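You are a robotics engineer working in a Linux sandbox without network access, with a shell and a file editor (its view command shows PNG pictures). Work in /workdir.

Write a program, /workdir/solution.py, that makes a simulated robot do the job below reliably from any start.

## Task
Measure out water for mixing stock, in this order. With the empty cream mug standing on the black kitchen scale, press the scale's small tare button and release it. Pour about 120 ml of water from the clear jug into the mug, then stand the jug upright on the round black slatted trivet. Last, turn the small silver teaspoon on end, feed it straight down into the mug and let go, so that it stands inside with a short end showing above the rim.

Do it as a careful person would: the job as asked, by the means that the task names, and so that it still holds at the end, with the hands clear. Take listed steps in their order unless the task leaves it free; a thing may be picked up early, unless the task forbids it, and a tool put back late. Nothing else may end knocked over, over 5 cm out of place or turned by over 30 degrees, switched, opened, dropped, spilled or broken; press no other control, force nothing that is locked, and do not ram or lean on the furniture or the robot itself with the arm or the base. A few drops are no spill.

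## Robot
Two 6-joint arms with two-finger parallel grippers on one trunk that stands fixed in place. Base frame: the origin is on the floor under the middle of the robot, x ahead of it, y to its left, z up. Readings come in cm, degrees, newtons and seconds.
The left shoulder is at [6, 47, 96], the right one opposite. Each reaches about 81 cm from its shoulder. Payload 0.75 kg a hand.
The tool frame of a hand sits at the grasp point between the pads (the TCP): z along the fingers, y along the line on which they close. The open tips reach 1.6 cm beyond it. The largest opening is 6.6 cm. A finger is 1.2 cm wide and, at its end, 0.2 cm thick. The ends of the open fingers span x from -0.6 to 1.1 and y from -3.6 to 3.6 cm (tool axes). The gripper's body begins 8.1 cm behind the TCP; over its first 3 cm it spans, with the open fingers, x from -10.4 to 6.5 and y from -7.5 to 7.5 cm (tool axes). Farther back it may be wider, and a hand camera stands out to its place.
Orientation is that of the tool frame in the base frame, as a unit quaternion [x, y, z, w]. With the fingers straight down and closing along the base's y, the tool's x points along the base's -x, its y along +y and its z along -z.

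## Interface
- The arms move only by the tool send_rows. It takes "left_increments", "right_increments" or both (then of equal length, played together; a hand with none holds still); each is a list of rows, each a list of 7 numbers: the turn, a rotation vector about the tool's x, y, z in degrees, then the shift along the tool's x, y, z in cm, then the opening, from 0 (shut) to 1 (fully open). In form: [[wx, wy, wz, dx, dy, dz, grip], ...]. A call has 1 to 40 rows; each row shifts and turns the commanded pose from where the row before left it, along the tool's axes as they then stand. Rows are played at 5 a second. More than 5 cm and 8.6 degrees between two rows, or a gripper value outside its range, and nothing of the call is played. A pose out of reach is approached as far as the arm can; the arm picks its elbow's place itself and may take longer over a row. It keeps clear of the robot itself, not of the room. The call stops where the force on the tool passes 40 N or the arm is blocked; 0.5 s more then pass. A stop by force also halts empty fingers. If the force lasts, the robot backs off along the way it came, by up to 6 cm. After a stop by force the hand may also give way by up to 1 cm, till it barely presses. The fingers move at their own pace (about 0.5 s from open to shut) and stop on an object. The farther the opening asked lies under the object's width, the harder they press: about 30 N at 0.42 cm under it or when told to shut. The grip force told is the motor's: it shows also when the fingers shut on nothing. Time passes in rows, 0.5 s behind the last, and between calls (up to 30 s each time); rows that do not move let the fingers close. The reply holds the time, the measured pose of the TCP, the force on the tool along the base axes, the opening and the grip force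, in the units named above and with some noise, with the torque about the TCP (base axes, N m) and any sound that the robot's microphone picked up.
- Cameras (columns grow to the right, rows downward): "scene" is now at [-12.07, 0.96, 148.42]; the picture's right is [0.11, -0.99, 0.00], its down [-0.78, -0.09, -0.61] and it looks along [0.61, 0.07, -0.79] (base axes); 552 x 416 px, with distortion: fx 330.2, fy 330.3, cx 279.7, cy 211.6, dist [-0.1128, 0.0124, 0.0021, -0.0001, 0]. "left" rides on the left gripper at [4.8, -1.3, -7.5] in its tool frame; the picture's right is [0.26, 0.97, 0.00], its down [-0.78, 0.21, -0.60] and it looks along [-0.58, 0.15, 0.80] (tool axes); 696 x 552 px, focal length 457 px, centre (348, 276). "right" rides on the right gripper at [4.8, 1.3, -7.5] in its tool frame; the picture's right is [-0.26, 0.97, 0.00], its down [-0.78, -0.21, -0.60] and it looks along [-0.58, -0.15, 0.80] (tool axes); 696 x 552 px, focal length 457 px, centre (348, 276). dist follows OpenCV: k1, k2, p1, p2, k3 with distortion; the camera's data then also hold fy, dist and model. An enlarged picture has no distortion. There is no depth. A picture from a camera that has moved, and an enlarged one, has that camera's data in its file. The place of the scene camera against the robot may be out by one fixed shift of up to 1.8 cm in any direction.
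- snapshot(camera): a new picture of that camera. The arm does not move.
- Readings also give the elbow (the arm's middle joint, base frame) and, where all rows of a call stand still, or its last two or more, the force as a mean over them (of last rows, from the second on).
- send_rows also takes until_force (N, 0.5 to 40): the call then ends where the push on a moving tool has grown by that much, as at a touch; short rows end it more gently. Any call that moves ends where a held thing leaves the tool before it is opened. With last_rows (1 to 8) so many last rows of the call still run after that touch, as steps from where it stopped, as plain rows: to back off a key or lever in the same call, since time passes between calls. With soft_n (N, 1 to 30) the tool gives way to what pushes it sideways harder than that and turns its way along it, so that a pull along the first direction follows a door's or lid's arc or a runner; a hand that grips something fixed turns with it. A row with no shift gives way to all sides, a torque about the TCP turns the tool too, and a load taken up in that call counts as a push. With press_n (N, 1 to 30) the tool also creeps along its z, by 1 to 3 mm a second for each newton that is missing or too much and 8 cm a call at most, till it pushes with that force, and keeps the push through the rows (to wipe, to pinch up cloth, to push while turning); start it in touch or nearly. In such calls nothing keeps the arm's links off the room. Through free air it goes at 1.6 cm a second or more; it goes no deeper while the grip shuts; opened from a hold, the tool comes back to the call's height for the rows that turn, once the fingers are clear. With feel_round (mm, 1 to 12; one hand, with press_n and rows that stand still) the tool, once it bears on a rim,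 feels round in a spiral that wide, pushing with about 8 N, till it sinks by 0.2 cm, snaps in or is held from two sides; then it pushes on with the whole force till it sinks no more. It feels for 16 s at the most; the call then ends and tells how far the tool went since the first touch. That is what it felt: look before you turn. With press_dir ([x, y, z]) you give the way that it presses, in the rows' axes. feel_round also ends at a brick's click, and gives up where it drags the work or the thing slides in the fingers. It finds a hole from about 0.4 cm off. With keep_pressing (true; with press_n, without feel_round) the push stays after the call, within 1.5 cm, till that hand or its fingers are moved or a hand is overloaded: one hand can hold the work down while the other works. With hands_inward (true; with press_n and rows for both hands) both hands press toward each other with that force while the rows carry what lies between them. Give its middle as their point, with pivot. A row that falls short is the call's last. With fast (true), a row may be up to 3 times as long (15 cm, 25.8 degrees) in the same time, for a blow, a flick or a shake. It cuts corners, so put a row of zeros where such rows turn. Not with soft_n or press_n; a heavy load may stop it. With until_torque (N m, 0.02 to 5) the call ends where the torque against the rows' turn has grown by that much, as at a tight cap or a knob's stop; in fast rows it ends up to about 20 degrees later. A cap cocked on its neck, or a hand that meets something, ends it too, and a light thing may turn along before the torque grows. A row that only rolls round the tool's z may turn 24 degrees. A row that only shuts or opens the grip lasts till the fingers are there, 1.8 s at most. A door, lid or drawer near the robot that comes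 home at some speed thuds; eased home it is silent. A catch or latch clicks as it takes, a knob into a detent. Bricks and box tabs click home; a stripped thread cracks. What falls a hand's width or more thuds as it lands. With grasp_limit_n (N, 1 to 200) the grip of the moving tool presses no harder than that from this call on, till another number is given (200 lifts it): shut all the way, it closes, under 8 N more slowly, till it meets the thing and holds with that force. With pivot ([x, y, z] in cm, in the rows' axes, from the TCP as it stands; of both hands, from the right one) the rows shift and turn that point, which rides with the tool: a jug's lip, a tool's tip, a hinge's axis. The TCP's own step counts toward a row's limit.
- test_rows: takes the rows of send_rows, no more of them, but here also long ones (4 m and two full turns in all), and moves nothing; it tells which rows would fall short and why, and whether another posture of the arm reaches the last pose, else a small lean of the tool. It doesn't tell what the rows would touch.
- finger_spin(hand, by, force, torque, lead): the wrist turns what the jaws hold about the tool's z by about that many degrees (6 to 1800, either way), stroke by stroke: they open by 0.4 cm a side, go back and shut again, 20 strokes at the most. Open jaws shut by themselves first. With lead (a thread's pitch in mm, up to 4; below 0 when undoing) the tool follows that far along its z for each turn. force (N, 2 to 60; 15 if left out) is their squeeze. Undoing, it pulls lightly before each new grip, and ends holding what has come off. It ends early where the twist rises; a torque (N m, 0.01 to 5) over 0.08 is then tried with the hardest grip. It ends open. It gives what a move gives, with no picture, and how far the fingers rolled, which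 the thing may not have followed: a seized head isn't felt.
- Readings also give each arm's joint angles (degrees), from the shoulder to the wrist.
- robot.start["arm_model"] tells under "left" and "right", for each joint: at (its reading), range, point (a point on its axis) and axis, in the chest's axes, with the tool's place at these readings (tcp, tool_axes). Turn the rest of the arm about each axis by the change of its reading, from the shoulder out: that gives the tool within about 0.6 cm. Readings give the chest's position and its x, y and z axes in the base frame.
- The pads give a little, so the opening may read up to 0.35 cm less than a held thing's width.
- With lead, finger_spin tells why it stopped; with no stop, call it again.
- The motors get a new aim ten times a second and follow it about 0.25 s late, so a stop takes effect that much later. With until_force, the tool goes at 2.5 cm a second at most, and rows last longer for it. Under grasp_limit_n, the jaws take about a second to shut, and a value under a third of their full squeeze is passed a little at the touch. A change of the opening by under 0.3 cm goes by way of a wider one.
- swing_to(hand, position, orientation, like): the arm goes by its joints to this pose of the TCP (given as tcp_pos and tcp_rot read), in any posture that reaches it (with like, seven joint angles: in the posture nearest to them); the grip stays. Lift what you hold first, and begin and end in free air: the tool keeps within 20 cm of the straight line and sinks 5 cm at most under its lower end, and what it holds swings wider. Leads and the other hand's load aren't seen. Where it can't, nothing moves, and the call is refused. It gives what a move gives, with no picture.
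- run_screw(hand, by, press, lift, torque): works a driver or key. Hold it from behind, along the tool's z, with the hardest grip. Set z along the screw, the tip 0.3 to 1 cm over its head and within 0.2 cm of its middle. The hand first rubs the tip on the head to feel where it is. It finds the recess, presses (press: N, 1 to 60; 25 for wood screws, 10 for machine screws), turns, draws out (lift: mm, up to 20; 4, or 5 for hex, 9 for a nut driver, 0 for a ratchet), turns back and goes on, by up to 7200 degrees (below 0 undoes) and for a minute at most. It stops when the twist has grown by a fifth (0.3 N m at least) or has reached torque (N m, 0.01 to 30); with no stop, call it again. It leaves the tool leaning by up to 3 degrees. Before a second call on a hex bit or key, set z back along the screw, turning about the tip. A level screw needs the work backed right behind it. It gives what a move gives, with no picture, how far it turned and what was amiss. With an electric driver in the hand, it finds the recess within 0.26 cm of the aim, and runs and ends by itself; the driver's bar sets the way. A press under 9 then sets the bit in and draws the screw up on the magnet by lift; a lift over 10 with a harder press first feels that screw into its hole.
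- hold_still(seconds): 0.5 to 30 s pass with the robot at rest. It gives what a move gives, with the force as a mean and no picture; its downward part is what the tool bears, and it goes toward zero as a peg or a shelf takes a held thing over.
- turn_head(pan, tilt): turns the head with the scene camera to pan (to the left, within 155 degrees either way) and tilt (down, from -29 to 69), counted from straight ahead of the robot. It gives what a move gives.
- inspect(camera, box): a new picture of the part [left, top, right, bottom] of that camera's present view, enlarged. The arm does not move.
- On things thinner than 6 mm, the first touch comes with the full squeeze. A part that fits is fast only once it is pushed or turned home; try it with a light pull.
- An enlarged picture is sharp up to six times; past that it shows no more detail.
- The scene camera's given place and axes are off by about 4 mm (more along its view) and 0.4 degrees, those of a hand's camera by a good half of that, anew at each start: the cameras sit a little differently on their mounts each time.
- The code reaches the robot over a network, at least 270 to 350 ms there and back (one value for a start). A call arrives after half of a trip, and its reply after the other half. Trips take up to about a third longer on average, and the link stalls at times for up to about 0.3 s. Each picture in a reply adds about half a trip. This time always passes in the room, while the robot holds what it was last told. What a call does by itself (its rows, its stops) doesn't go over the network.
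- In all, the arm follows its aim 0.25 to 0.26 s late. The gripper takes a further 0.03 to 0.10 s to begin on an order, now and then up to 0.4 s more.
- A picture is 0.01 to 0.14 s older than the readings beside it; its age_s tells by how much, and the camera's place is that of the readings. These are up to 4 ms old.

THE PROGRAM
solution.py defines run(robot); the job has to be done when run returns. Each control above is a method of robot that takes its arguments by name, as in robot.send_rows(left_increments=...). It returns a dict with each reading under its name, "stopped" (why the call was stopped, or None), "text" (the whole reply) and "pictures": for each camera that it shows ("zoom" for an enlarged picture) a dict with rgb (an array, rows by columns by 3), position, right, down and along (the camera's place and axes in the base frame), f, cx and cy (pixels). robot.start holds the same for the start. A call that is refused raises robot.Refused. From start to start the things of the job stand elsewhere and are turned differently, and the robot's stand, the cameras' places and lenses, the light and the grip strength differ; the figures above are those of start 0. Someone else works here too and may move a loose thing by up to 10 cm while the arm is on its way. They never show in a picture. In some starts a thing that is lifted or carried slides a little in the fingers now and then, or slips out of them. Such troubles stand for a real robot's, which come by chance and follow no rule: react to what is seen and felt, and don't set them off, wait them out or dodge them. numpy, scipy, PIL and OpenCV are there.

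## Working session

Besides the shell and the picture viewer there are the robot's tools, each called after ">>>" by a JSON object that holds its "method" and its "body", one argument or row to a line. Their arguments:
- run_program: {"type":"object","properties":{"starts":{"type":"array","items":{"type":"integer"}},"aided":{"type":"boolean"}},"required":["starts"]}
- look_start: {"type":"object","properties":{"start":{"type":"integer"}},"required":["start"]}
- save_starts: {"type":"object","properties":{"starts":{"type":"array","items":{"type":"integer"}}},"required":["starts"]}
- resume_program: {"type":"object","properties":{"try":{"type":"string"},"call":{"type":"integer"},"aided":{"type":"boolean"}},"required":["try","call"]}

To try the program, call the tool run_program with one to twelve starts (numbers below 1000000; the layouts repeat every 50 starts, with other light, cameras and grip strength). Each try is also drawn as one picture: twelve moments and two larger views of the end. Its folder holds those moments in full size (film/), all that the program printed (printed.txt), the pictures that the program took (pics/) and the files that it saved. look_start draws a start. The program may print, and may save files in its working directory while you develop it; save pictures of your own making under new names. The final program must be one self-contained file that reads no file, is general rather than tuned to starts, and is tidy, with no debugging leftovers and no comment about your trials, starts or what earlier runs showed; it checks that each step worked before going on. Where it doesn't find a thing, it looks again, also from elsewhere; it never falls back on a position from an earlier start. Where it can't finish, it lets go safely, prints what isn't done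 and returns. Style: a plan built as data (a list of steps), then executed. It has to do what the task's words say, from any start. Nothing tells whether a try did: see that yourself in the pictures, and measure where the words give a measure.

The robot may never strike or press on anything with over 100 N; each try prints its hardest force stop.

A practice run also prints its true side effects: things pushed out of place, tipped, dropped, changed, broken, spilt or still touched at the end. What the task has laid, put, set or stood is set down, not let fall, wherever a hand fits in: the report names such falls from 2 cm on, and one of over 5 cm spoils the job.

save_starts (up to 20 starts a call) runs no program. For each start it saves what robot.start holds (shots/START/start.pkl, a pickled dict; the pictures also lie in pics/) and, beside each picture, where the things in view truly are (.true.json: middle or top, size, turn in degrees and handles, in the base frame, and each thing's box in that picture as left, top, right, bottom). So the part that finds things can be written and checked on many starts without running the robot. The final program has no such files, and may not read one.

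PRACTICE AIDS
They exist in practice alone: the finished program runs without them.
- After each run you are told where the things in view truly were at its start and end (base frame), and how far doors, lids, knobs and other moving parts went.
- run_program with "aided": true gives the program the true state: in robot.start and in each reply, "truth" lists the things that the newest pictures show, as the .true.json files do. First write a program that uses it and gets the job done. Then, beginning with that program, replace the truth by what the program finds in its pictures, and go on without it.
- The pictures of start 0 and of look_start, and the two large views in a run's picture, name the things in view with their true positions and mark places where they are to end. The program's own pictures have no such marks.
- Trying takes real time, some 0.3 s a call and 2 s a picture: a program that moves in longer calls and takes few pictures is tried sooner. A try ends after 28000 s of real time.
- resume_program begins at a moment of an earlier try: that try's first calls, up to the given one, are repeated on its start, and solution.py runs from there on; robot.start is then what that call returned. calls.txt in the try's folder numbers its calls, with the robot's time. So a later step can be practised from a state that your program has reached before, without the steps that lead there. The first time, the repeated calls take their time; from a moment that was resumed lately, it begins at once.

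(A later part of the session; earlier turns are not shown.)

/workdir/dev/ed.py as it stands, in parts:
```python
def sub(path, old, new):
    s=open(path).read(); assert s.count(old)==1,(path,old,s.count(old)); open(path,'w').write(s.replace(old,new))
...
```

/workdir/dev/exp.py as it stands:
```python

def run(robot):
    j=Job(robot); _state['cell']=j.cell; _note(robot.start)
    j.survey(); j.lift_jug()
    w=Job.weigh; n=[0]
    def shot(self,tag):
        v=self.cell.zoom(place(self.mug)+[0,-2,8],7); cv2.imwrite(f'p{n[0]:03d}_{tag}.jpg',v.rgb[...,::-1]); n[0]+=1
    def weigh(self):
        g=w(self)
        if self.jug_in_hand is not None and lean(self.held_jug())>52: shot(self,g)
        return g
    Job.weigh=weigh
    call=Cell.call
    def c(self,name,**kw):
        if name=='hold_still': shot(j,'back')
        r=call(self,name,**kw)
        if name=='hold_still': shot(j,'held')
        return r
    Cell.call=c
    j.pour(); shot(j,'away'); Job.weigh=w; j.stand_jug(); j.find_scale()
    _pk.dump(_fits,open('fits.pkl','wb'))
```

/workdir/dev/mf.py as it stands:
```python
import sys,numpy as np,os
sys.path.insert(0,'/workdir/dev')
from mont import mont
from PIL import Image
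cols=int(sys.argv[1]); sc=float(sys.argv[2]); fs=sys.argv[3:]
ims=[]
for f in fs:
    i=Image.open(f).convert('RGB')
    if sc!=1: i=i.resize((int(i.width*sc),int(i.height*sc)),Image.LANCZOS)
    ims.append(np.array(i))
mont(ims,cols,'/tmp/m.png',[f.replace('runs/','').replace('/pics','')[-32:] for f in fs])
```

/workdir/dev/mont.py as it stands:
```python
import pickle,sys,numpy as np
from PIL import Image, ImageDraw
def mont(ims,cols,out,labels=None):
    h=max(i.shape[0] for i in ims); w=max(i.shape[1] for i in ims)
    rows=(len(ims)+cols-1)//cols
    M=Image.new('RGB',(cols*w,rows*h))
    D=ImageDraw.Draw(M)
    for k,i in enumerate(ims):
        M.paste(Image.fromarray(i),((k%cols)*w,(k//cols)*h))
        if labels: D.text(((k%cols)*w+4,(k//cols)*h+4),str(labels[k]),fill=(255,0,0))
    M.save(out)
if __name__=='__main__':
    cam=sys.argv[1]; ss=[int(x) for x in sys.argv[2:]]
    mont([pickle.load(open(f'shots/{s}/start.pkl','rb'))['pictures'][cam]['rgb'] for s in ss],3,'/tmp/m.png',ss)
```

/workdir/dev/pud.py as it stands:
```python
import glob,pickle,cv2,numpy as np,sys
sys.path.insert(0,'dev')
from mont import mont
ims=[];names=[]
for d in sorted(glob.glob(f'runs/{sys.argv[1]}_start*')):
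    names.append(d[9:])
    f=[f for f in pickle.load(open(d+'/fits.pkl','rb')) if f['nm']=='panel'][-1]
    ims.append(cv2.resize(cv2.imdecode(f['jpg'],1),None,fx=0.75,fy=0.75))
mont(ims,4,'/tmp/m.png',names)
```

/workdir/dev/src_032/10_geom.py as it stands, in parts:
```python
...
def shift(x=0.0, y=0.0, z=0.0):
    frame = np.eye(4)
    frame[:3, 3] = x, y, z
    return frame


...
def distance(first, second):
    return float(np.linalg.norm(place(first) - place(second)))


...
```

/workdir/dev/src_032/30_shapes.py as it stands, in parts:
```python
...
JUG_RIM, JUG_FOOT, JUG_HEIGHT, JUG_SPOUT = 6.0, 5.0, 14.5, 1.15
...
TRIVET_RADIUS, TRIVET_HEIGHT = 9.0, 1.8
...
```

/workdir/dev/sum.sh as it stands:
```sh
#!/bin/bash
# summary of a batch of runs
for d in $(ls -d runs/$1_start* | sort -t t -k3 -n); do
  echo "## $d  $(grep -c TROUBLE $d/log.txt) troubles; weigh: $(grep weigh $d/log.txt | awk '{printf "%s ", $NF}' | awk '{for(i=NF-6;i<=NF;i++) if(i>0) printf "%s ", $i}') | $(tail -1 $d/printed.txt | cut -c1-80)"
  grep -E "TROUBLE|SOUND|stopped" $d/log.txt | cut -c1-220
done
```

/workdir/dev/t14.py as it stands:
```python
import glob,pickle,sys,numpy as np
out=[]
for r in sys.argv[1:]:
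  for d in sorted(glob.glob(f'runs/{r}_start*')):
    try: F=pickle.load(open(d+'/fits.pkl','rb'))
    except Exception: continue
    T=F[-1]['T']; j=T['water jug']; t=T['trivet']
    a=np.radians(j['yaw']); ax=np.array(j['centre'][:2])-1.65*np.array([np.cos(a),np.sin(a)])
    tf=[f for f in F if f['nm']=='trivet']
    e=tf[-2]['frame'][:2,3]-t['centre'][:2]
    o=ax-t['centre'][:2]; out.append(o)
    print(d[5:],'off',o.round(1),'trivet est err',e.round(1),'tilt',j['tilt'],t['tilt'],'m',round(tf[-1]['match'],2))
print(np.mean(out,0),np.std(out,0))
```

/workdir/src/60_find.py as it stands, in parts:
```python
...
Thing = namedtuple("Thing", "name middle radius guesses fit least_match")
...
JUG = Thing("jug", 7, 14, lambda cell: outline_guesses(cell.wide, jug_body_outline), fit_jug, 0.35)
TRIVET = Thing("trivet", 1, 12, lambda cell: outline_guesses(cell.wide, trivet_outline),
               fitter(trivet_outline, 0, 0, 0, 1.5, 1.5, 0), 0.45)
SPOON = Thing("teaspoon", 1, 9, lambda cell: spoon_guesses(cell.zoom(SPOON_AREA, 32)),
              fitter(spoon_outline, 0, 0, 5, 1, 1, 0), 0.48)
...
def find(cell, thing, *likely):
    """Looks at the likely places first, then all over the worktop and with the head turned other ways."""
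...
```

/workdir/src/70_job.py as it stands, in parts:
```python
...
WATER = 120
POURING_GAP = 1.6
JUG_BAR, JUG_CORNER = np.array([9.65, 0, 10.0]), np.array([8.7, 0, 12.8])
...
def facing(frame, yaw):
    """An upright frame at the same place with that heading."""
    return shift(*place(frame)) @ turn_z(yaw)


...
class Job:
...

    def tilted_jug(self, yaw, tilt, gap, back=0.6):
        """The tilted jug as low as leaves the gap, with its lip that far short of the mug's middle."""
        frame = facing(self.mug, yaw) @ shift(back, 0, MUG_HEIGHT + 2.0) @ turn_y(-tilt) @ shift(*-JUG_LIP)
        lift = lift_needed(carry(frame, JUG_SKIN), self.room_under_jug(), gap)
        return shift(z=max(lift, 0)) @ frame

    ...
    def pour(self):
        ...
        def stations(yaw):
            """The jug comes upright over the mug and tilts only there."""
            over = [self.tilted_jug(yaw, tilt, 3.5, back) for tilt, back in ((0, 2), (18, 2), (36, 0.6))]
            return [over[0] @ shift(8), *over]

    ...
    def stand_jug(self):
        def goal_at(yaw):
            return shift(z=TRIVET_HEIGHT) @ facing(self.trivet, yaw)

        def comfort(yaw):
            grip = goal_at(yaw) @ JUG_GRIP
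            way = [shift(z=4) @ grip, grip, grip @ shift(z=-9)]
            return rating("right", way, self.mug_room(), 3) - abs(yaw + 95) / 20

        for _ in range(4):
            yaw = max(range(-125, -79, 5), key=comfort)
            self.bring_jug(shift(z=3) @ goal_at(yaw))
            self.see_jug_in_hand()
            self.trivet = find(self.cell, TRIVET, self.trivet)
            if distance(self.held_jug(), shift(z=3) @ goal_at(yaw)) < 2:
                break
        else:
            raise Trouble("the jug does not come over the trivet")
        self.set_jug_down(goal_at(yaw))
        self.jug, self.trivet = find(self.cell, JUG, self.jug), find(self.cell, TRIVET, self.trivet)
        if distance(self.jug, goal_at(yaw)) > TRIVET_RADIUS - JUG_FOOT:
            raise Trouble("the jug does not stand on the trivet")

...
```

View /tmp/m.png

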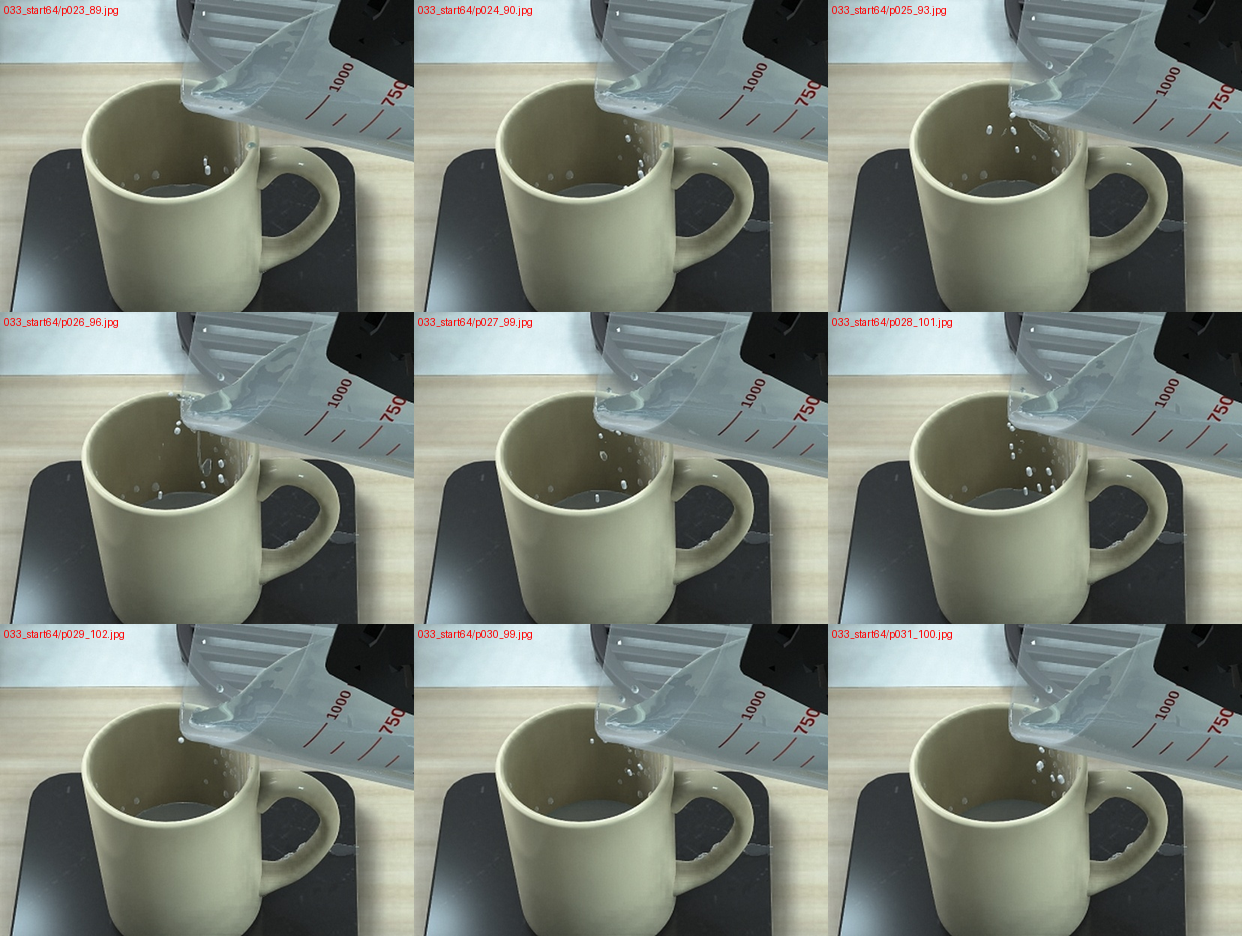

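```bash
cd /workdir; python3 - <<'P'
exec(open('dev/ed.py').read())
sub(J,"POURING_GAP = 1.6","POURING_GAP = 2.1")
sub(J,'''    def tilted_jug(self, yaw, tilt, gap, back=0.6):
        """The tilted jug as low as leaves the gap, with its lip that far short of the mug's middle."""
''','''    def tilted_jug(self, yaw, tilt, gap, back=-0.3):
        """The tilted jug as low as leaves the gap. Its lip is just past the mug's middle, as a trickle runs back."""
''')
sub(J,"for tilt, back in ((0, 2), (18, 2), (36, 0.6))]","for tilt, back in ((0, 2), (18, 2), (36, 0))]")
sub(J,'''            return shift(z=TRIVET_HEIGHT) @ facing(self.trivet, yaw)
''','''            """A little to the inner side of the trivet, which may overhang the worktop's right end."""
            return shift(-0.8, 1.2, TRIVET_HEIGHT) @ facing(self.trivet, yaw)
''')
sub(J,'''        self.jug, self.trivet = find(self.cell, JUG, self.jug), find(self.cell, TRIVET, self.trivet)
        if distance(self.jug, goal_at(yaw)) > TRIVET_RADIUS - JUG_FOOT:
''','''        self.jug, self.trivet = find(self.cell, JUG, self.jug), find(self.cell, TRIVET_UNDER_JUG, self.trivet)
        if distance(self.jug, shift(z=TRIVET_HEIGHT) @ self.trivet) > TRIVET_RADIUS - JUG_FOOT:
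''')
sub(F,'''SPOON = Thing("teaspoon"''','''TRIVET_UNDER_JUG = TRIVET._replace(least_match=0.33)
SPOON = Thing("teaspoon"''')
P
./build.sh dev/tail.py dev/exp.py; grep -n "back" src/70_job.py | head -30; cat runs/032_start87/calls.txt | sed -n '38,44p' | cut -c1-100
```

```text
1377 lines
105:            way = [self.scale @ press @ shift(z=-back) for back in (16, 0)]
114:        for back, doubt in ((7, 1.0), (2.8, 0.4)):
115:            arm.settle(scale @ press @ shift(z=-back))
192:        for inward, back, doubt in ((1.5, 13.5, 1.0), (0, 8.3, 0.5)):
193:            arm.settle(jug @ shift(-inward) @ JUG_GRIP @ shift(z=-back))
194:            jug = sight(self.cell, arm, jug_outline, jug, carry(JUG_GRIP, [0, 0, -back - 7]), doubt)
223:    def tilted_jug(self, yaw, tilt, gap, back=-0.3):
224:        """The tilted jug as low as leaves the gap. Its lip is just past the mug's middle, as a trickle runs back."""
225:        frame = facing(self.mug, yaw) @ shift(back, 0, MUG_HEIGHT + 2.0) @ turn_y(-tilt) @ shift(*-JUG_LIP)
242:            over = [self.tilted_jug(yaw, tilt, 3.5, back) for tilt, back in ((0, 2), (18, 2), (36, 0))]
440:        """Takes the empty hands out of the way, and a held jug back over the place that it came from."""
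451:    def put_jug_back(self):
456:    def put_spoon_back(self):
38 76.1 s send_rows
39 78.6 s send_rows
40 83.4 s send_rows
41 83.7 s inspect
42 90.2 s send_rows
43 91.4 s send_rows
44 91.7 s snapshot
```

>>> {"method": "resume_program", "body": {
  "try": "032_start64",
  "call": 40,
  "aided": true
}}

```text
start 64: the program ran to its end; ended at 280 s after 177 calls; force stops 0; side effects: none; picture: runs/035_start64/film.png
truly, at the start (base frame, cm): kitchen scale tare button middle [30.4, 1.5, 86.9], slid to -0.0 (shut 0.0, open 0.2); water jug middle [38.2, -22.0, 92.2], turned 106.0 degrees; mug middle [40.8, 5.2, 91.5], turned -90.0 degrees; trivet middle [62.5, -0.4, 85.9], turned -101.0 degrees; teaspoon middle [29.0, 38.6, 85.7], turned 156.0 degrees; kitchen scale middle [39.0, 7.0, 85.9], turned -90.0 degrees; sponge middle [64.0, -65.0, 92.6]
truly, at the end (base frame, cm): water jug middle [62.9, -0.3, 94.0], turned -85.0 degrees; mug middle [40.8, 5.2, 91.5], turned -90.0 degrees; trivet middle [62.5, -0.4, 85.9], turned -101.0 degrees; teaspoon middle [29.0, 38.6, 85.7], turned 156.0 degrees; heat knob middle [53.0, 35.8, 88.2], turned to -0.0 degrees (shut 0.0, open -250.0)
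truly, parts that move: kitchen scale tare button slides from 0 (shut) to 2 (open) mm: -0 at the start, -0 to -0 on the way, -0 at the end; heat knob turns from 0 (shut) to -250 (open) degrees: -0 at the start, -0 to -0 on the way, -0 at the end; packet drawer slides from 0 (shut) to 330 (open) mm: 0 at the start, 0 to 0 on the way, 0 at the end
```

>>> {"method": "resume_program", "body": {
  "try": "032_start107",
  "call": 44,
  "aided": true
}}

```text
start 107: the program ran to its end; ended at 274 s after 172 calls; force stops 0; side effects: none; picture: runs/036_start107/film.png
truly, at the start (base frame, cm): kitchen scale tare button middle [28.9, 1.5, 86.9], slid to -0.0 (shut 0.0, open 0.2); water jug middle [36.7, -21.7, 92.2], turned 85.0 degrees; mug middle [39.3, 5.2, 91.5], turned -90.0 degrees; trivet middle [58.0, -22.4, 85.9], turned 82.0 degrees; teaspoon middle [40.5, 29.7, 85.7], turned -129.0 degrees; kitchen scale middle [37.5, 7.0, 85.9], turned -90.0 degrees
truly, at the end (base frame, cm): kitchen scale tare button middle [28.9, 1.5, 86.9], slid to -0.0 (shut 0.0, open 0.2); water jug middle [58.2, -22.6, 94.0], turned -95.0 degrees; mug middle [39.3, 5.2, 91.5], turned -90.0 degrees; trivet middle [58.0, -22.4, 85.9], turned 82.0 degrees; teaspoon middle [40.5, 29.7, 85.7], turned -129.0 degrees; heat knob middle [58.0, 45.8, 88.2], turned to -0.0 degrees (shut 0.0, open -250.0)
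truly, parts that move: kitchen scale tare button slides from 0 (shut) to 2 (open) mm: -0 at the start, -0 to -0 on the way, -0 at the end; heat knob turns from 0 (shut) to -250 (open) degrees: -0 at the start, -0 to -0 on the way, -0 at the end; packet drawer slides from 0 (shut) to 330 (open) mm: 0 at the start, 0 to 0 on the way, 0 at the end
```

```bash
cd /workdir; python3 dev/t14.py 035 036; for d in runs/035_start64 runs/036_start107; do grep weigh $d/log.txt | awk '{printf "%s ", $NF}'; echo; done; python3 dev/mf.py 3 0.75 $(ls runs/035_start64/p0*.jpg | sed -n '8p;24p;$p') $(ls runs/036_start107/p0*.jpg | sed -n '8p;24p;$p')
```

```text
035_start64 off [0.3 1.7] trivet est err [1.4 0.1] tilt 0 0 m 0.6
036_start107 off [0.3 1.4] trivet est err [ 0.8 -0.4] tilt 0 0 m 0.61
[0.3        1.59372125] [0.04380698 0.15      ]
0 0 0 0 0 0 0 0 0 0 4 14 17 24 27 35 41 46 49 52 54 60 67 73 76 79 81 83 84 86 87 89 92 94 95 97 100 102 104 105 108 109 112 116 118 121 120 
0 0 0 0 0 0 0 0 0 0 7 13 16 21 26 30 34 36 40 47 52 57 60 63 66 68 71 72 75 81 85 88 91 94 95 99 100 102 103 105 106 108 111 114 116 119 119 
```

View /tmp/m.png

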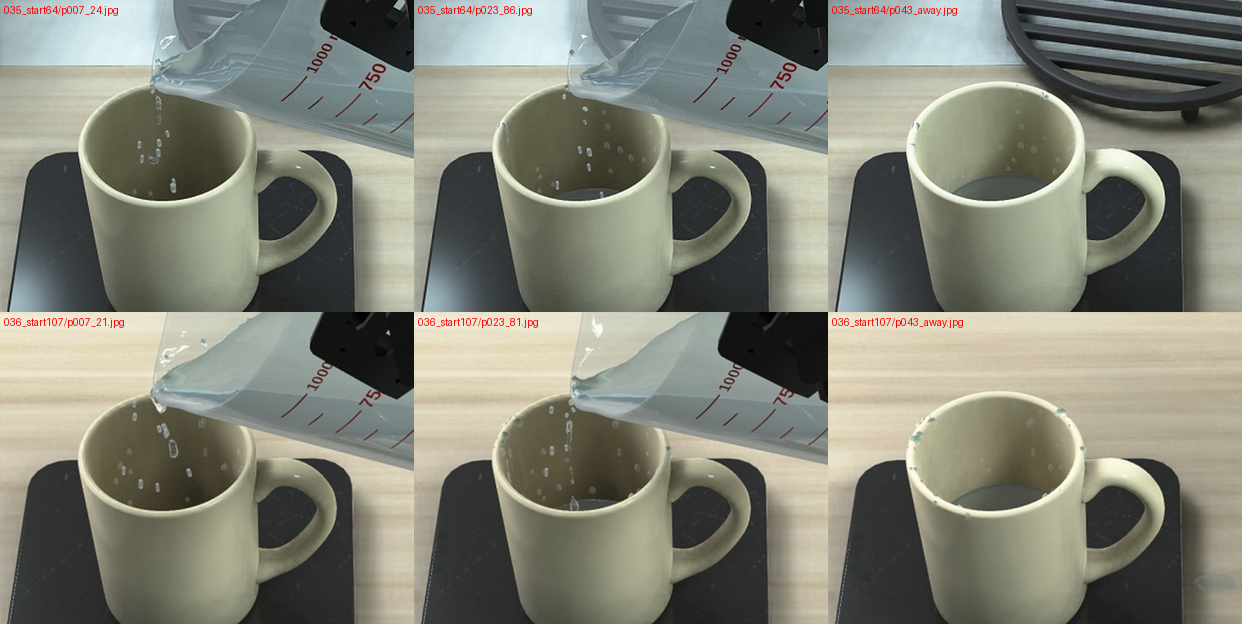

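```bash
cd /workdir; sed -i 's/gap, back=-0.3)/gap, back=-0.2)/' src/70_job.py; ./build.sh dev/tail.py; python3 - <<'P'
import glob,collections
c=collections.defaultdict(list)
for d in sorted(glob.glob('runs/*_start*')):
    r,s=d[5:].split('_start'); c[int(s)%50].append((int(r),int(s)))
for k in range(50): print(k,[f"{r}:{s}" for r,s in c[k] if r>=20][-5:])
P
```

```text
1356 lines
0 []
1 []
2 ['30:52']
3 ['32:53']
4 []
5 []
6 ['32:56']
7 ['30:57', '32:107', '34:107', '36:107']
8 []
9 ['32:59']
10 ['30:60']
11 []
12 ['24:12']
13 []
14 ['32:64', '33:64', '35:64']
15 []
16 ['24:16']
17 []
18 ['30:68', '32:118']
19 []
20 ['24:20']
21 []
22 ['30:72']
23 []
24 []
25 ['25:25', '26:25', '27:25', '30:25', '32:75']
26 []
27 []
28 []
29 ['30:29', '32:79']
30 []
31 ['22:31', '23:31', '24:31']
32 ['24:32', '30:32']
33 ['24:33']
34 ['24:34']
35 ['24:35', '29:35', '30:35', '31:35', '32:85']
36 ['24:36', '28:36', '30:36', '32:86']
37 ['24:37', '30:37', '32:87']
38 []
39 ['24:39', '30:39', '32:89']
40 []
41 []
42 []
43 []
44 []
45 []
46 []
47 []
48 []
49 []
```

>>> {"method": "run_program", "body": {
  "starts": [150,151,154,155,158,161,163,165,167,169,171,173],
  "aided": true
}}

```text
start 150: the program ran to its end; ended at 303 s after 209 calls; force stops 1, the hardest at 40 N; side effects: none; picture: runs/037_start150/film.png
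truly, at the start (base frame, cm): kitchen scale tare button middle [25.4, 4.9, 86.9], slid to -0.0 (shut 0.0, open 0.2); water jug middle [24.8, -20.2, 92.2], turned 99.0 degrees; mug middle [35.8, 8.6, 91.5], turned -90.0 degrees; trivet middle [52.1, -15.5, 85.9], turned 69.0 degrees; teaspoon middle [27.6, 39.0, 85.7], turned -70.0 degrees; mug top [35.8, 10.4, 87.5], turned -90.0 degrees; kitchen scale middle [34.0, 10.4, 85.9], turned -90.0 degrees; sponge middle [59.0, -60.0, 92.6]
truly, at the end (base frame, cm): kitchen scale tare button middle [25.4, 4.9, 86.9], slid to -0.0 (shut 0.0, open 0.2); water jug middle [52.5, -15.8, 94.0], turned -95.0 degrees; mug middle [35.8, 8.6, 91.5], turned -90.0 degrees; trivet middle [52.1, -15.5, 85.9], turned 69.0 degrees; teaspoon middle [36.5, 8.3, 93.9], turned 101.0 degrees; heat knob middle [48.0, 40.8, 88.2], turned to -0.0 degrees (shut 0.0, open -250.0); sponge middle [59.0, -60.0, 92.6]; cooking pot middle [65.0, 40.0, 97.3], turned -105.0 degrees
truly, parts that move: kitchen scale tare button slides from 0 (shut) to 2 (open) mm: -0 at the start, -0 to 2 on the way, -0 at the end; heat knob turns from 0 (shut) to -250 (open) degrees: -0 at the start, -0 to -0 on the way, -0 at the end; packet drawer slides from 0 (shut) to 330 (open) mm: 0 at the start, 0 to 0 on the way, 0 at the end; utensil drawer slides from 0 (shut) to 330 (open) mm: 0 at the start, 0 to 0 on the way, 0 at the end
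Done, with 118 g of water in the mug.

start 151: the program ran to its end; ended at 269 s after 190 calls; force stops 0; side effects: none; picture: runs/037_start151/film.png
truly, at the start (base frame, cm): kitchen scale tare button middle [25.4, 0.9, 86.9], slid to -0.0 (shut 0.0, open 0.2); water jug middle [25.9, -18.6, 92.2], turned -77.0 degrees; mug middle [35.8, 4.6, 91.5], turned -90.0 degrees; trivet middle [54.0, -18.9, 85.9], turned 10.0 degrees; teaspoon middle [23.3, 24.4, 85.7], turned -61.0 degrees; kitchen scale middle [34.0, 6.4, 85.9], turned -90.0 degrees
truly, at the end (base frame, cm): kitchen scale tare button middle [25.4, 0.9, 86.9], slid to -0.0 (shut 0.0, open 0.2); water jug middle [53.8, -19.0, 94.0], turned -94.0 degrees; mug middle [35.8, 4.6, 91.5], turned -90.0 degrees; trivet middle [54.0, -18.9, 85.9], turned 10.0 degrees; teaspoon middle [34.7, 4.4, 93.9], turned 68.0 degrees; heat knob middle [48.0, 40.8, 88.2], turned to -0.0 degrees (shut 0.0, open -250.0); sponge middle [59.0, -60.0, 92.6]; cooking pot middle [65.0, 40.0, 97.3], turned -105.0 degrees
truly, parts that move: kitchen scale tare button slides from 0 (shut) to 2 (open) mm: -0 at the start, -0 to 2 on the way, -0 at the end; heat knob turns from 0 (shut) to -250 (open) degrees: -0 at the start, -0 to -0 on the way, -0 at the end; packet drawer slides from 0 (shut) to 330 (open) mm: 0 at the start, 0 to 0 on the way, 0 at the end
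Done, with 117 g of water in the mug.

start 154: the program ran to its end; ended at 313 s after 216 calls; force stops 0; side effects: none; picture: runs/037_start154/film.png
truly, at the start (base frame, cm): kitchen scale tare button middle [35.4, -3.0, 86.9], slid to -0.0 (shut 0.0, open 0.2); water jug middle [40.9, -20.9, 92.2], turned 125.0 degrees; mug middle [45.8, 0.7, 91.5], turned -90.0 degrees; trivet middle [64.4, -24.9, 85.9], turned 173.0 degrees; teaspoon middle [31.5, 27.3, 85.7], turned 77.0 degrees; kitchen scale middle [44.0, 2.5, 85.9], turned -90.0 degrees
truly, at the end (base frame, cm): kitchen scale tare button middle [35.4, -3.0, 86.9], slid to -0.0 (shut 0.0, open 0.2); water jug middle [64.2, -25.3, 94.0], turned -101.0 degrees; mug middle [45.8, 0.7, 91.5], turned -90.0 degrees; trivet middle [64.4, -24.9, 85.9], turned 173.0 degrees; teaspoon middle [46.6, 0.4, 93.9], turned 114.0 degrees; heat knob middle [58.0, 35.8, 88.2], turned to -0.0 degrees (shut 0.0, open -250.0)
truly, parts that move: kitchen scale tare button slides from 0 (shut) to 2 (open) mm: -0 at the start, -0 to 2 on the way, -0 at the end; heat knob turns from 0 (shut) to -250 (open) degrees: -0 at the start, -0 to -0 on the way, -0 at the end; packet drawer slides from 0 (shut) to 330 (open) mm: 0 at the start, 0 to 0 on the way, 0 at the end
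Done, with 121 g of water in the mug.

start 155: the program ran to its end; ended at 283 s after 195 calls; force stops 0; side effects: none; picture: runs/037_start155/film.png
truly, at the start (base frame, cm): kitchen scale tare button middle [35.4, 4.4, 86.9], slid to -0.0 (shut 0.0, open 0.2); water jug middle [38.4, -13.2, 92.2], turned -122.0 degrees; mug middle [45.8, 8.1, 91.5], turned -90.0 degrees; trivet middle [68.4, -20.1, 85.9], turned -88.0 degrees; teaspoon middle [44.8, 26.2, 85.7], turned 146.0 degrees; kitchen scale middle [44.0, 9.9, 85.9], turned -90.0 degrees
truly, at the end (base frame, cm): kitchen scale tare button middle [35.4, 4.4, 86.9], slid to -0.0 (shut 0.0, open 0.2); water jug middle [68.2, -20.0, 94.0], turned -99.0 degrees; mug middle [45.8, 8.1, 91.5], turned -90.0 degrees; trivet middle [68.4, -20.1, 85.9], turned -88.0 degrees; teaspoon middle [44.9, 7.8, 93.9], turned 77.0 degrees; heat knob middle [58.0, 40.8, 88.2], turned to -0.0 degrees (shut 0.0, open -250.0)
truly, parts that move: kitchen scale tare button slides from 0 (shut) to 2 (open) mm: -0 at the start, -0 to 2 on the way, -0 at the end; heat knob turns from 0 (shut) to -250 (open) degrees: -0 at the start, -0 to -0 on the way, -0 at the end; packet drawer slides from 0 (shut) to 330 (open) mm: 0 at the start, 0 to 0 on the way, 0 at the end
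Done, with 119 g of water in the mug.

start 158: the program ran to its end; ended at 295 s after 211 calls; force stops 0; side effects: none; picture: runs/037_start158/film.png
truly, at the start (base frame, cm): kitchen scale tare button middle [29.6, 1.5, 86.9], slid to -0.0 (shut 0.0, open 0.2); water jug middle [37.0, -21.6, 92.2], turned -112.0 degrees; mug middle [40.0, 5.2, 91.5], turned -90.0 degrees; trivet middle [63.0, -21.7, 85.9], turned 17.0 degrees; teaspoon middle [35.9, 23.8, 85.7], turned 6.0 degrees; kitchen scale middle [38.2, 7.0, 85.9], turned -90.0 degrees
truly, at the end (base frame, cm): kitchen scale tare button middle [29.6, 1.5, 86.9], slid to -0.0 (shut 0.0, open 0.2); water jug middle [62.5, -22.0, 94.0], turned -101.0 degrees; mug middle [40.0, 5.2, 91.5], turned -90.0 degrees; trivet middle [63.0, -21.7, 85.9], turned 17.0 degrees; teaspoon middle [38.1, 5.7, 94.0], turned 37.0 degrees; heat knob middle [58.0, 45.8, 88.2], turned to -0.0 degrees (shut 0.0, open -250.0)
truly, parts that move: kitchen scale tare button slides from 0 (shut) to 2 (open) mm: -0 at the start, -0 to 2 on the way, -0 at the end; heat knob turns from 0 (shut) to -250 (open) degrees: -0 at the start, -0 to -0 on the way, -0 at the end; packet drawer slides from 0 (shut) to 330 (open) mm: 0 at the start, 0 to 0 on the way, 0 at the end; kettle switch turns from 0 (shut) to 14 (open) degrees: 0 at the start, 0 to 0 on the way, 0 at the end
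Could not pick up the teaspoon: the hand's camera does not show the thing where it was.
Done, with 119 g of water in the mug.

start 161: the program ran to its end; ended at 313 s after 213 calls; force stops 0; side effects: none; picture: runs/037_start161/film.png
truly, at the start (base frame, cm): kitchen scale tare button middle [30.4, -4.3, 86.9], slid to -0.0 (shut 0.0, open 0.2); water jug middle [35.5, -20.1, 92.2], turned 37.0 degrees; mug middle [40.8, -0.6, 91.5], turned -90.0 degrees; trivet middle [59.7, -23.0, 85.9], turned 115.0 degrees; teaspoon middle [31.2, 24.8, 85.7], turned 96.0 degrees; kitchen scale middle [39.0, 1.2, 85.9], turned -90.0 degrees; heat knob middle [53.0, 30.8, 88.2], turned to -0.0 degrees (shut 0.0, open -250.0)
truly, at the end (base frame, cm): kitchen scale tare button middle [30.4, -4.3, 86.9], slid to -0.0 (shut 0.0, open 0.2); water jug middle [59.6, -23.4, 94.0], turned -99.0 degrees; mug middle [40.8, -0.6, 91.5], turned -90.0 degrees; trivet middle [59.7, -23.0, 85.9], turned 115.0 degrees; teaspoon middle [42.1, -0.4, 93.8], turned 129.0 degrees; heat knob middle [53.0, 30.8, 88.2], turned to -0.0 degrees (shut 0.0, open -250.0)
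truly, parts that move: kitchen scale tare button slides from 0 (shut) to 2 (open) mm: -0 at the start, -0 to 1.7 on the way, -0 at the end; heat knob turns from 0 (shut) to -250 (open) degrees: -0 at the start, -0 to -0 on the way, -0 at the end; packet drawer slides from 0 (shut) to 330 (open) mm: 0 at the start, 0 to 0 on the way, 0 at the end
Done, with 123 g of water in the mug.

start 163: the program ran to its end; ended at 290 s after 200 calls; force stops 0; side effects: none; picture: runs/037_start163/film.png
truly, at the start (base frame, cm): kitchen scale tare button middle [31.8, -3.5, 86.9], slid to -0.0 (shut 0.0, open 0.2); water jug middle [37.7, -27.5, 92.2], turned 91.0 degrees; mug middle [42.2, 0.2, 91.5], turned -90.0 degrees; trivet middle [58.4, -25.0, 85.9], turned -170.0 degrees; teaspoon middle [36.6, 27.6, 85.7], turned 31.0 degrees; kitchen scale middle [40.4, 2.0, 85.9], turned -90.0 degrees
truly, at the end (base frame, cm): kitchen scale tare button middle [31.8, -3.5, 86.9], slid to -0.0 (shut 0.0, open 0.2); water jug middle [58.5, -25.4, 94.0], turned -101.0 degrees; mug middle [42.2, 0.2, 91.5], turned -90.0 degrees; trivet middle [58.4, -25.0, 85.9], turned -170.0 degrees; teaspoon middle [42.8, 0.0, 93.9], turned 101.0 degrees; heat knob middle [58.0, 40.8, 88.2], turned to -0.0 degrees (shut 0.0, open -250.0)
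truly, parts that move: kitchen scale tare button slides from 0 (shut) to 2 (open) mm: -0 at the start, -0 to 2 on the way, -0 at the end; heat knob turns from 0 (shut) to -250 (open) degrees: -0 at the start, -0 to -0 on the way, -0 at the end; packet drawer slides from 0 (shut) to 330 (open) mm: 0 at the start, 0 to 0 on the way, 0 at the end
Done, with 116 g of water in the mug.

start 165: the program ran to its end; ended at 348 s after 234 calls; force stops 0; side effects: none; picture: runs/037_start165/film.png
truly, at the start (base frame, cm): kitchen scale tare button middle [30.4, 7.2, 86.9], slid to -0.0 (shut 0.0, open 0.2); water jug middle [31.4, -12.5, 92.2], turned 119.0 degrees; mug middle [40.8, 10.9, 91.5], turned -90.0 degrees; trivet middle [56.5, -18.3, 85.9], turned -60.0 degrees; teaspoon middle [32.6, 41.4, 85.7], turned -69.0 degrees; kitchen scale middle [39.0, 12.7, 85.9], turned -90.0 degrees; sponge middle [64.0, -55.0, 92.6]
truly, at the end (base frame, cm): kitchen scale tare button middle [30.4, 7.2, 86.9], slid to -0.0 (shut 0.0, open 0.2); water jug middle [56.2, -18.0, 94.0], turned -94.0 degrees; mug middle [40.8, 10.9, 91.5], turned -90.0 degrees; trivet middle [56.5, -18.3, 85.9], turned -60.0 degrees; teaspoon middle [41.5, 10.7, 93.9], turned 114.0 degrees; heat knob middle [53.0, 45.8, 88.2], turned to -0.0 degrees (shut 0.0, open -250.0); sponge middle [64.0, -55.0, 92.6]
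truly, parts that move: kitchen scale tare button slides from 0 (shut) to 2 (open) mm: -0 at the start, -0 to 2 on the way, -0 at the end; heat knob turns from 0 (shut) to -250 (open) degrees: -0 at the start, -0 to -0 on the way, -0 at the end; packet drawer slides from 0 (shut) to 330 (open) mm: 0 at the start, 0 to 0 on the way, 0 at the end; utensil drawer slides from 0 (shut) to 330 (open) mm: 0 at the start, 0 to 0 on the way, 0 at the end
Could not pick up the teaspoon: the left arm did not get there: stopped in row 8 (left hand): the held thing left the tool; the commanded pose is now the measured one.
Done, with 124 g of water in the mug.

start 167: the program ran to its end; ended at 281 s after 206 calls; force stops 0; side effects: none; picture: runs/037_start167/film.png
truly, at the start (base frame, cm): water jug middle [33.8, -12.1, 92.2], turned 172.0 degrees; mug middle [40.8, 6.5, 91.5], turned -90.0 degrees; trivet middle [57.0, -16.9, 85.9], turned -77.0 degrees; teaspoon middle [37.3, 39.0, 85.7], turned 96.0 degrees; kitchen scale middle [39.0, 8.3, 85.9], turned -90.0 degrees; heat knob middle [53.0, 40.8, 88.2], turned to -0.0 degrees (shut 0.0, open -250.0); sponge middle [64.0, -60.0, 92.6]
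truly, at the end (base frame, cm): kitchen scale tare button middle [30.4, 2.8, 86.9], slid to -0.0 (shut 0.0, open 0.2); water jug middle [57.1, -17.0, 94.0], turned -94.0 degrees; mug middle [40.8, 6.5, 91.5], turned -90.0 degrees; trivet middle [57.0, -16.9, 85.9], turned -77.0 degrees; teaspoon middle [41.3, 6.1, 94.0], turned 99.0 degrees; heat knob middle [53.0, 40.8, 88.2], turned to -0.0 degrees (shut 0.0, open -250.0)
truly, parts that move: heat knob turns from 0 (shut) to -250 (open) degrees: -0 at the start, -0 to -0 on the way, -0 at the end; kitchen scale tare button slides from 0 (shut) to 2 (open) mm: -0 at the start, -0 to 2 on the way, -0 at the end; packet drawer slides from 0 (shut) to 330 (open) mm: 0 at the start, 0 to 0 on the way, 0 at the end; utensil drawer slides from 0 (shut) to 330 (open) mm: 0 at the start, 0 to 0 on the way, 0 at the end
Done, with 115 g of water in the mug.

start 169: the program ran to its end; ended at 299 s after 204 calls; force stops 0; side effects: none; picture: runs/037_start169/film.png
truly, at the start (base frame, cm): kitchen scale tare button middle [23.6, 1.5, 86.9], slid to -0.0 (shut 0.0, open 0.2); water jug middle [32.4, -19.3, 92.2], turned 87.0 degrees; mug middle [34.0, 5.2, 91.5], turned -90.0 degrees; trivet middle [56.2, -17.2, 85.9], turned 94.0 degrees; teaspoon middle [34.5, 30.2, 85.7], turned 134.0 degrees; kitchen scale middle [32.2, 7.0, 85.9], turned -90.0 degrees; sponge middle [64.0, -55.0, 92.6]
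truly, at the end (base frame, cm): kitchen scale tare button middle [23.6, 1.5, 86.9], slid to -0.0 (shut 0.0, open 0.2); water jug middle [56.4, -17.6, 94.0], turned -96.0 degrees; mug middle [34.0, 5.2, 91.5], turned -90.0 degrees; trivet middle [56.2, -17.2, 85.9], turned 94.0 degrees; teaspoon middle [33.0, 9.2, 94.1], turned -64.0 degrees; heat knob middle [53.0, 45.8, 88.2], turned to -0.0 degrees (shut 0.0, open -250.0)
truly, parts that move: kitchen scale tare button slides from 0 (shut) to 2 (open) mm: -0 at the start, -0 to 2 on the way, -0 at the end; heat knob turns from 0 (shut) to -250 (open) degrees: -0 at the start, -0 to -0 on the way, -0 at the end; packet drawer slides from 0 (shut) to 330 (open) mm: 0 at the start, 0 to 0 on the way, 0 at the end
Done, with 119 g of water in the mug.

start 171: the program ran to its end; ended at 269 s after 198 calls; force stops 0; side effects: none; picture: runs/037_start171/film.png
truly, at the start (base frame, cm): kitchen scale tare button middle [35.4, -1.8, 86.9], slid to -0.0 (shut 0.0, open 0.2); water jug middle [43.2, -24.4, 92.2], turned -119.0 degrees; mug middle [45.8, 1.9, 91.5], turned -90.0 degrees; trivet middle [65.7, -25.3, 85.9], turned -107.0 degrees; teaspoon middle [42.7, 20.6, 85.7], turned 127.0 degrees; kitchen scale middle [44.0, 3.7, 85.9], turned -90.0 degrees
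truly, at the end (base frame, cm): kitchen scale tare button middle [35.4, -1.8, 86.9], slid to -0.0 (shut 0.0, open 0.2); water jug middle [65.7, -25.5, 94.0], turned -106.0 degrees; mug middle [45.8, 1.9, 91.5], turned -90.0 degrees; trivet middle [65.7, -25.3, 85.9], turned -107.0 degrees; teaspoon middle [45.9, 1.5, 93.9], turned 99.0 degrees; heat knob middle [58.0, 35.8, 88.2], turned to -0.0 degrees (shut 0.0, open -250.0)
truly, parts that move: kitchen scale tare button slides from 0 (shut) to 2 (open) mm: -0 at the start, -0 to 2 on the way, -0 at the end; heat knob turns from 0 (shut) to -250 (open) degrees: -0 at the start, -0 to -0 on the way, -0 at the end; packet drawer slides from 0 (shut) to 330 (open) mm: 0 at the start, 0 to 0 on the way, 0 at the end
Done, with 120 g of water in the mug.

start 173: the program ran to its end; ended at 277 s after 189 calls; force stops 0; side effects: none; picture: runs/037_start173/film.png
truly, at the start (base frame, cm): kitchen scale tare button middle [24.6, 1.5, 86.9], slid to -0.0 (shut 0.0, open 0.2); water jug middle [34.8, -18.9, 92.2], turned -96.0 degrees; mug middle [35.0, 5.2, 91.5], turned -90.0 degrees; trivet middle [55.7, -19.9, 85.9], turned 166.0 degrees; teaspoon middle [37.4, 33.7, 85.7], turned -146.0 degrees; kitchen scale middle [33.2, 7.0, 85.9], turned -90.0 degrees; sponge middle [64.0, -55.0, 92.6]
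truly, at the end (base frame, cm): kitchen scale tare button middle [24.6, 1.5, 86.9], slid to -0.0 (shut 0.0, open 0.2); water jug middle [55.5, -20.1, 94.0], turned -95.0 degrees; mug middle [35.0, 5.2, 91.5], turned -90.0 degrees; trivet middle [55.7, -19.9, 85.9], turned 166.0 degrees; teaspoon middle [35.1, 4.7, 93.9], turned 101.0 degrees; heat knob middle [53.0, 45.8, 88.2], turned to -0.0 degrees (shut 0.0, open -250.0)
truly, parts that move: kitchen scale tare button slides from 0 (shut) to 2 (open) mm: -0 at the start, -0 to 2 on the way, -0 at the end; heat knob turns from 0 (shut) to -250 (open) degrees: -0 at the start, -0 to -0 on the way, -0 at the end; packet drawer slides from 0 (shut) to 330 (open) mm: 0 at the start, 0 to 0 on the way, 0 at the end; utensil drawer slides from 0 (shut) to 330 (open) mm: 0 at the start, 0 to 0 on the way, 0 at the end
Done, with 119 g of water in the mug.
```

```bash
cd /workdir; dev/sum.sh 037; grep -B8 -A4 "stopped in\|force" runs/037_start150/log.txt | cut -c1-250 | head -40; python3 dev/t14.py 037 | tail -13; python3 dev/pud.py 037
```

```text
## runs/037_start150  0 troubles; weigh: 118 119 118 118 118 618 142  | Done, with 118 g of water in the mug.
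[180 255.6]   left rows 3 pos [25.91, 44.56, 86.62] F [0.5, 0.6, -1.1] w 1.8 q [7.7, -14.1, 0.0, 145.8, -0.9, 50.6, -64.1] stopped in row 1 (left hand): the force on the tool passed its limit at 40 N (the readings are fr
## runs/037_start151  0 troubles; weigh: 117 117 118 117 117 453 141  | Done, with 117 g of water in the mug.
## runs/037_start154  0 troubles; weigh: 121 121 121 121 122 250 145  | Done, with 121 g of water in the mug.
## runs/037_start155  0 troubles; weigh: 119 120 119 119 119 294 143  | Done, with 119 g of water in the mug.
## runs/037_start158  1 troubles; weigh: 119 120 119 119 119 262 143  | Done, with 119 g of water in the mug.
[153 205.3] TROUBLE the hand's camera does not show the thing where it was
## runs/037_start161  0 troubles; weigh: 123 123 123 123 123 457 147  | Done, with 123 g of water in the mug.
## runs/037_start163  0 troubles; weigh: 116 116 116 116 116 232 140  | Done, with 116 g of water in the mug.
## runs/037_start165  1 troubles; weigh: 124 124 124 124 124 247 148  | Done, with 124 g of water in the mug.
[177 258.1]   left rows 8 pos [30.81, 46.46, 89.71] F [0.6, 0.1, 6.4] w 0.0 q [1.8, -9.2, 0.0, 133.5, -0.8, 58.8, -70.3] stopped in row 8 (left hand): the held thing left the tool; the commanded pose is now the measured 
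[177 258.1] TROUBLE the left arm did not get there: stopped in row 8 (left hand): the held thing left the tool; the commanded pose is now the measured one
## runs/037_start167  0 troubles; weigh: 115 116 115 115 115 146 139  | Done, with 115 g of water in the mug.
## runs/037_start169  0 troubles; weigh: 119 119 120 119 119 605 143  | Done, with 119 g of water in the mug.
## runs/037_start171  0 troubles; weigh: 120 120 120 120 120 184 144  | Done, with 120 g of water in the mug.
## runs/037_start173  0 troubles; weigh: 119 119 119 119 119 229 143  | Done, with 119 g of water in the mug.
[172 242.4]   left rows 1 pos [25.83, 43.25, 94.36] F [-8.3, 3.2, -3.8] w 4.49 q [11.1, -25.4, 0.0, 137.6, -0.4, 68.0, -57.9]  
[173 243.4]   left rows 1 pos [25.92, 43.17, 94.48] F [-6.7, 0.6, -5.9] w 4.49 q [11.1, -25.4, 0.0, 137.3, -0.2, 68.3, -58.4]  
[174 243.4] fit#62 spoon m=0.70 at [27.3 39.8 83.8] yaw -72 lean 3 moved [-0.3  1.5 -1. ] [-1.4  2.1 -2.5] ctr [27.3 39.8 84.5] | teaspoon:[27.6, 39.0, 85.7] yaw -70.0 tilt 0 z [85.0, 86.4]
[175 246.5]   left rows 7 pos [25.98, 44.38, 89.1] F [0.0, -1.4, 8.3] w 4.49 q [8.3, -18.4, 0.0, 143.6, -1.0, 56.4, -63.2]  
[176 247.6]   left rows 1 pos [25.84, 44.63, 88.54] F [0.5, -1.9, 7.3] w 4.49 q [8.0, -17.4, 0.0, 144.1, -1.5, 55.5, -63.2]  
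[177 247.6] fit#63 spoon m=0.63 at [27.4 39.6 84. ] yaw -73 lean 3 moved [ 0.1 -0.3  0.1] [-0.7 -0.5 -0.6] ctr [27.4 39.5 84.6] | teaspoon:[27.6, 39.0, 85.7] yaw -70.0 tilt 0 z [85.0, 86.4]
[178 249.7]   left rows 2 pos [25.85, 44.56, 86.88] F [0.6, -1.7, 6.8] w 2.78 q [7.7, -14.5, 0.0, 145.5, -1.0, 51.6, -64.2]  
[179 254.6]   left rows 20 pos [25.88, 44.6, 86.62] F [-1.1, 2.2, 17.3] w 2.81 q [7.7, -14.0, 0.0, 145.7, -1.0, 50.8, -64.3]  
[180 255.6]   left rows 3 pos [25.91, 44.56, 86.62] F [0.5, 0.6, -1.1] w 1.8 q [7.7, -14.1, 0.0, 145.8, -0.9, 50.6, -64.1] stopped in row 1 (left hand): the force on the tool passed its limit at 40 N (the readings are from after the stop); the comman
[181 257.3]   left rows 3 pos [25.88, 44.57, 86.61] F [4.1, -0.5, -0.3] w 0.81 q [7.7, -14.1, 0.0, 145.8, -1.0, 50.7, -64.1]  
[182 259.7]   left rows 8 pos [25.54, 44.68, 91.01] F [2.6, 0.8, -10.9] w 0.81 q [7.6, -20.5, 0.0, 141.0, -0.9, 63.1, -64.3]  
[182 259.7] === turn the teaspoon on end
[183 267.0]   left rows 32 pos [34.0, 32.1, 102.75] F [-2.1, -2.5, 4.4] w 0.81 q [-10.7, 2.9, 0.0, 136.7, 85.1, 93.9, 38.8]  
037_start150 off [0.5 1.3] trivet est err [ 0.4 -0.7] tilt 0 0 m 0.53
037_start151 off [-0.1  1.5] trivet est err [-0.5  0.2] tilt 0 0 m 0.65
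037_start154 off [0.1 1.2] trivet est err [-0.3  0.2] tilt 0 0 m 0.65
037_start155 off [0.1 1.7] trivet est err [0.1 0.2] tilt 0 0 m 0.63
037_start158 off [-0.2  1.3] trivet est err [-0.5 -0.1] tilt 0 0 m 0.64
037_start161 off [0.2 1.2] trivet est err [ 0.3 -0.3] tilt 0 0 m 0.62
037_start163 off [0.4 1.2] trivet est err [0.5 0.5] tilt 0 0 m 0.62
037_start165 off [-0.2  1.9] trivet est err [0.3 0.4] tilt 0 0 m 0.68
037_start167 off [0.2 1.5] trivet est err [ 1.7 -0.6] tilt 0 0 m 0.45
037_start169 off [0.4 1.2] trivet est err [0.2 0.2] tilt 0 0 m 0.62
037_start171 off [0.5 1.4] trivet est err [0.6 0.7] tilt 0 0 m 0.58
037_start173 off [-0.1  1.4] trivet est err [0.5 0.2] tilt 0 0 m 0.65
[0.15174336 1.43090446] [0.24216985 0.21775326]
```

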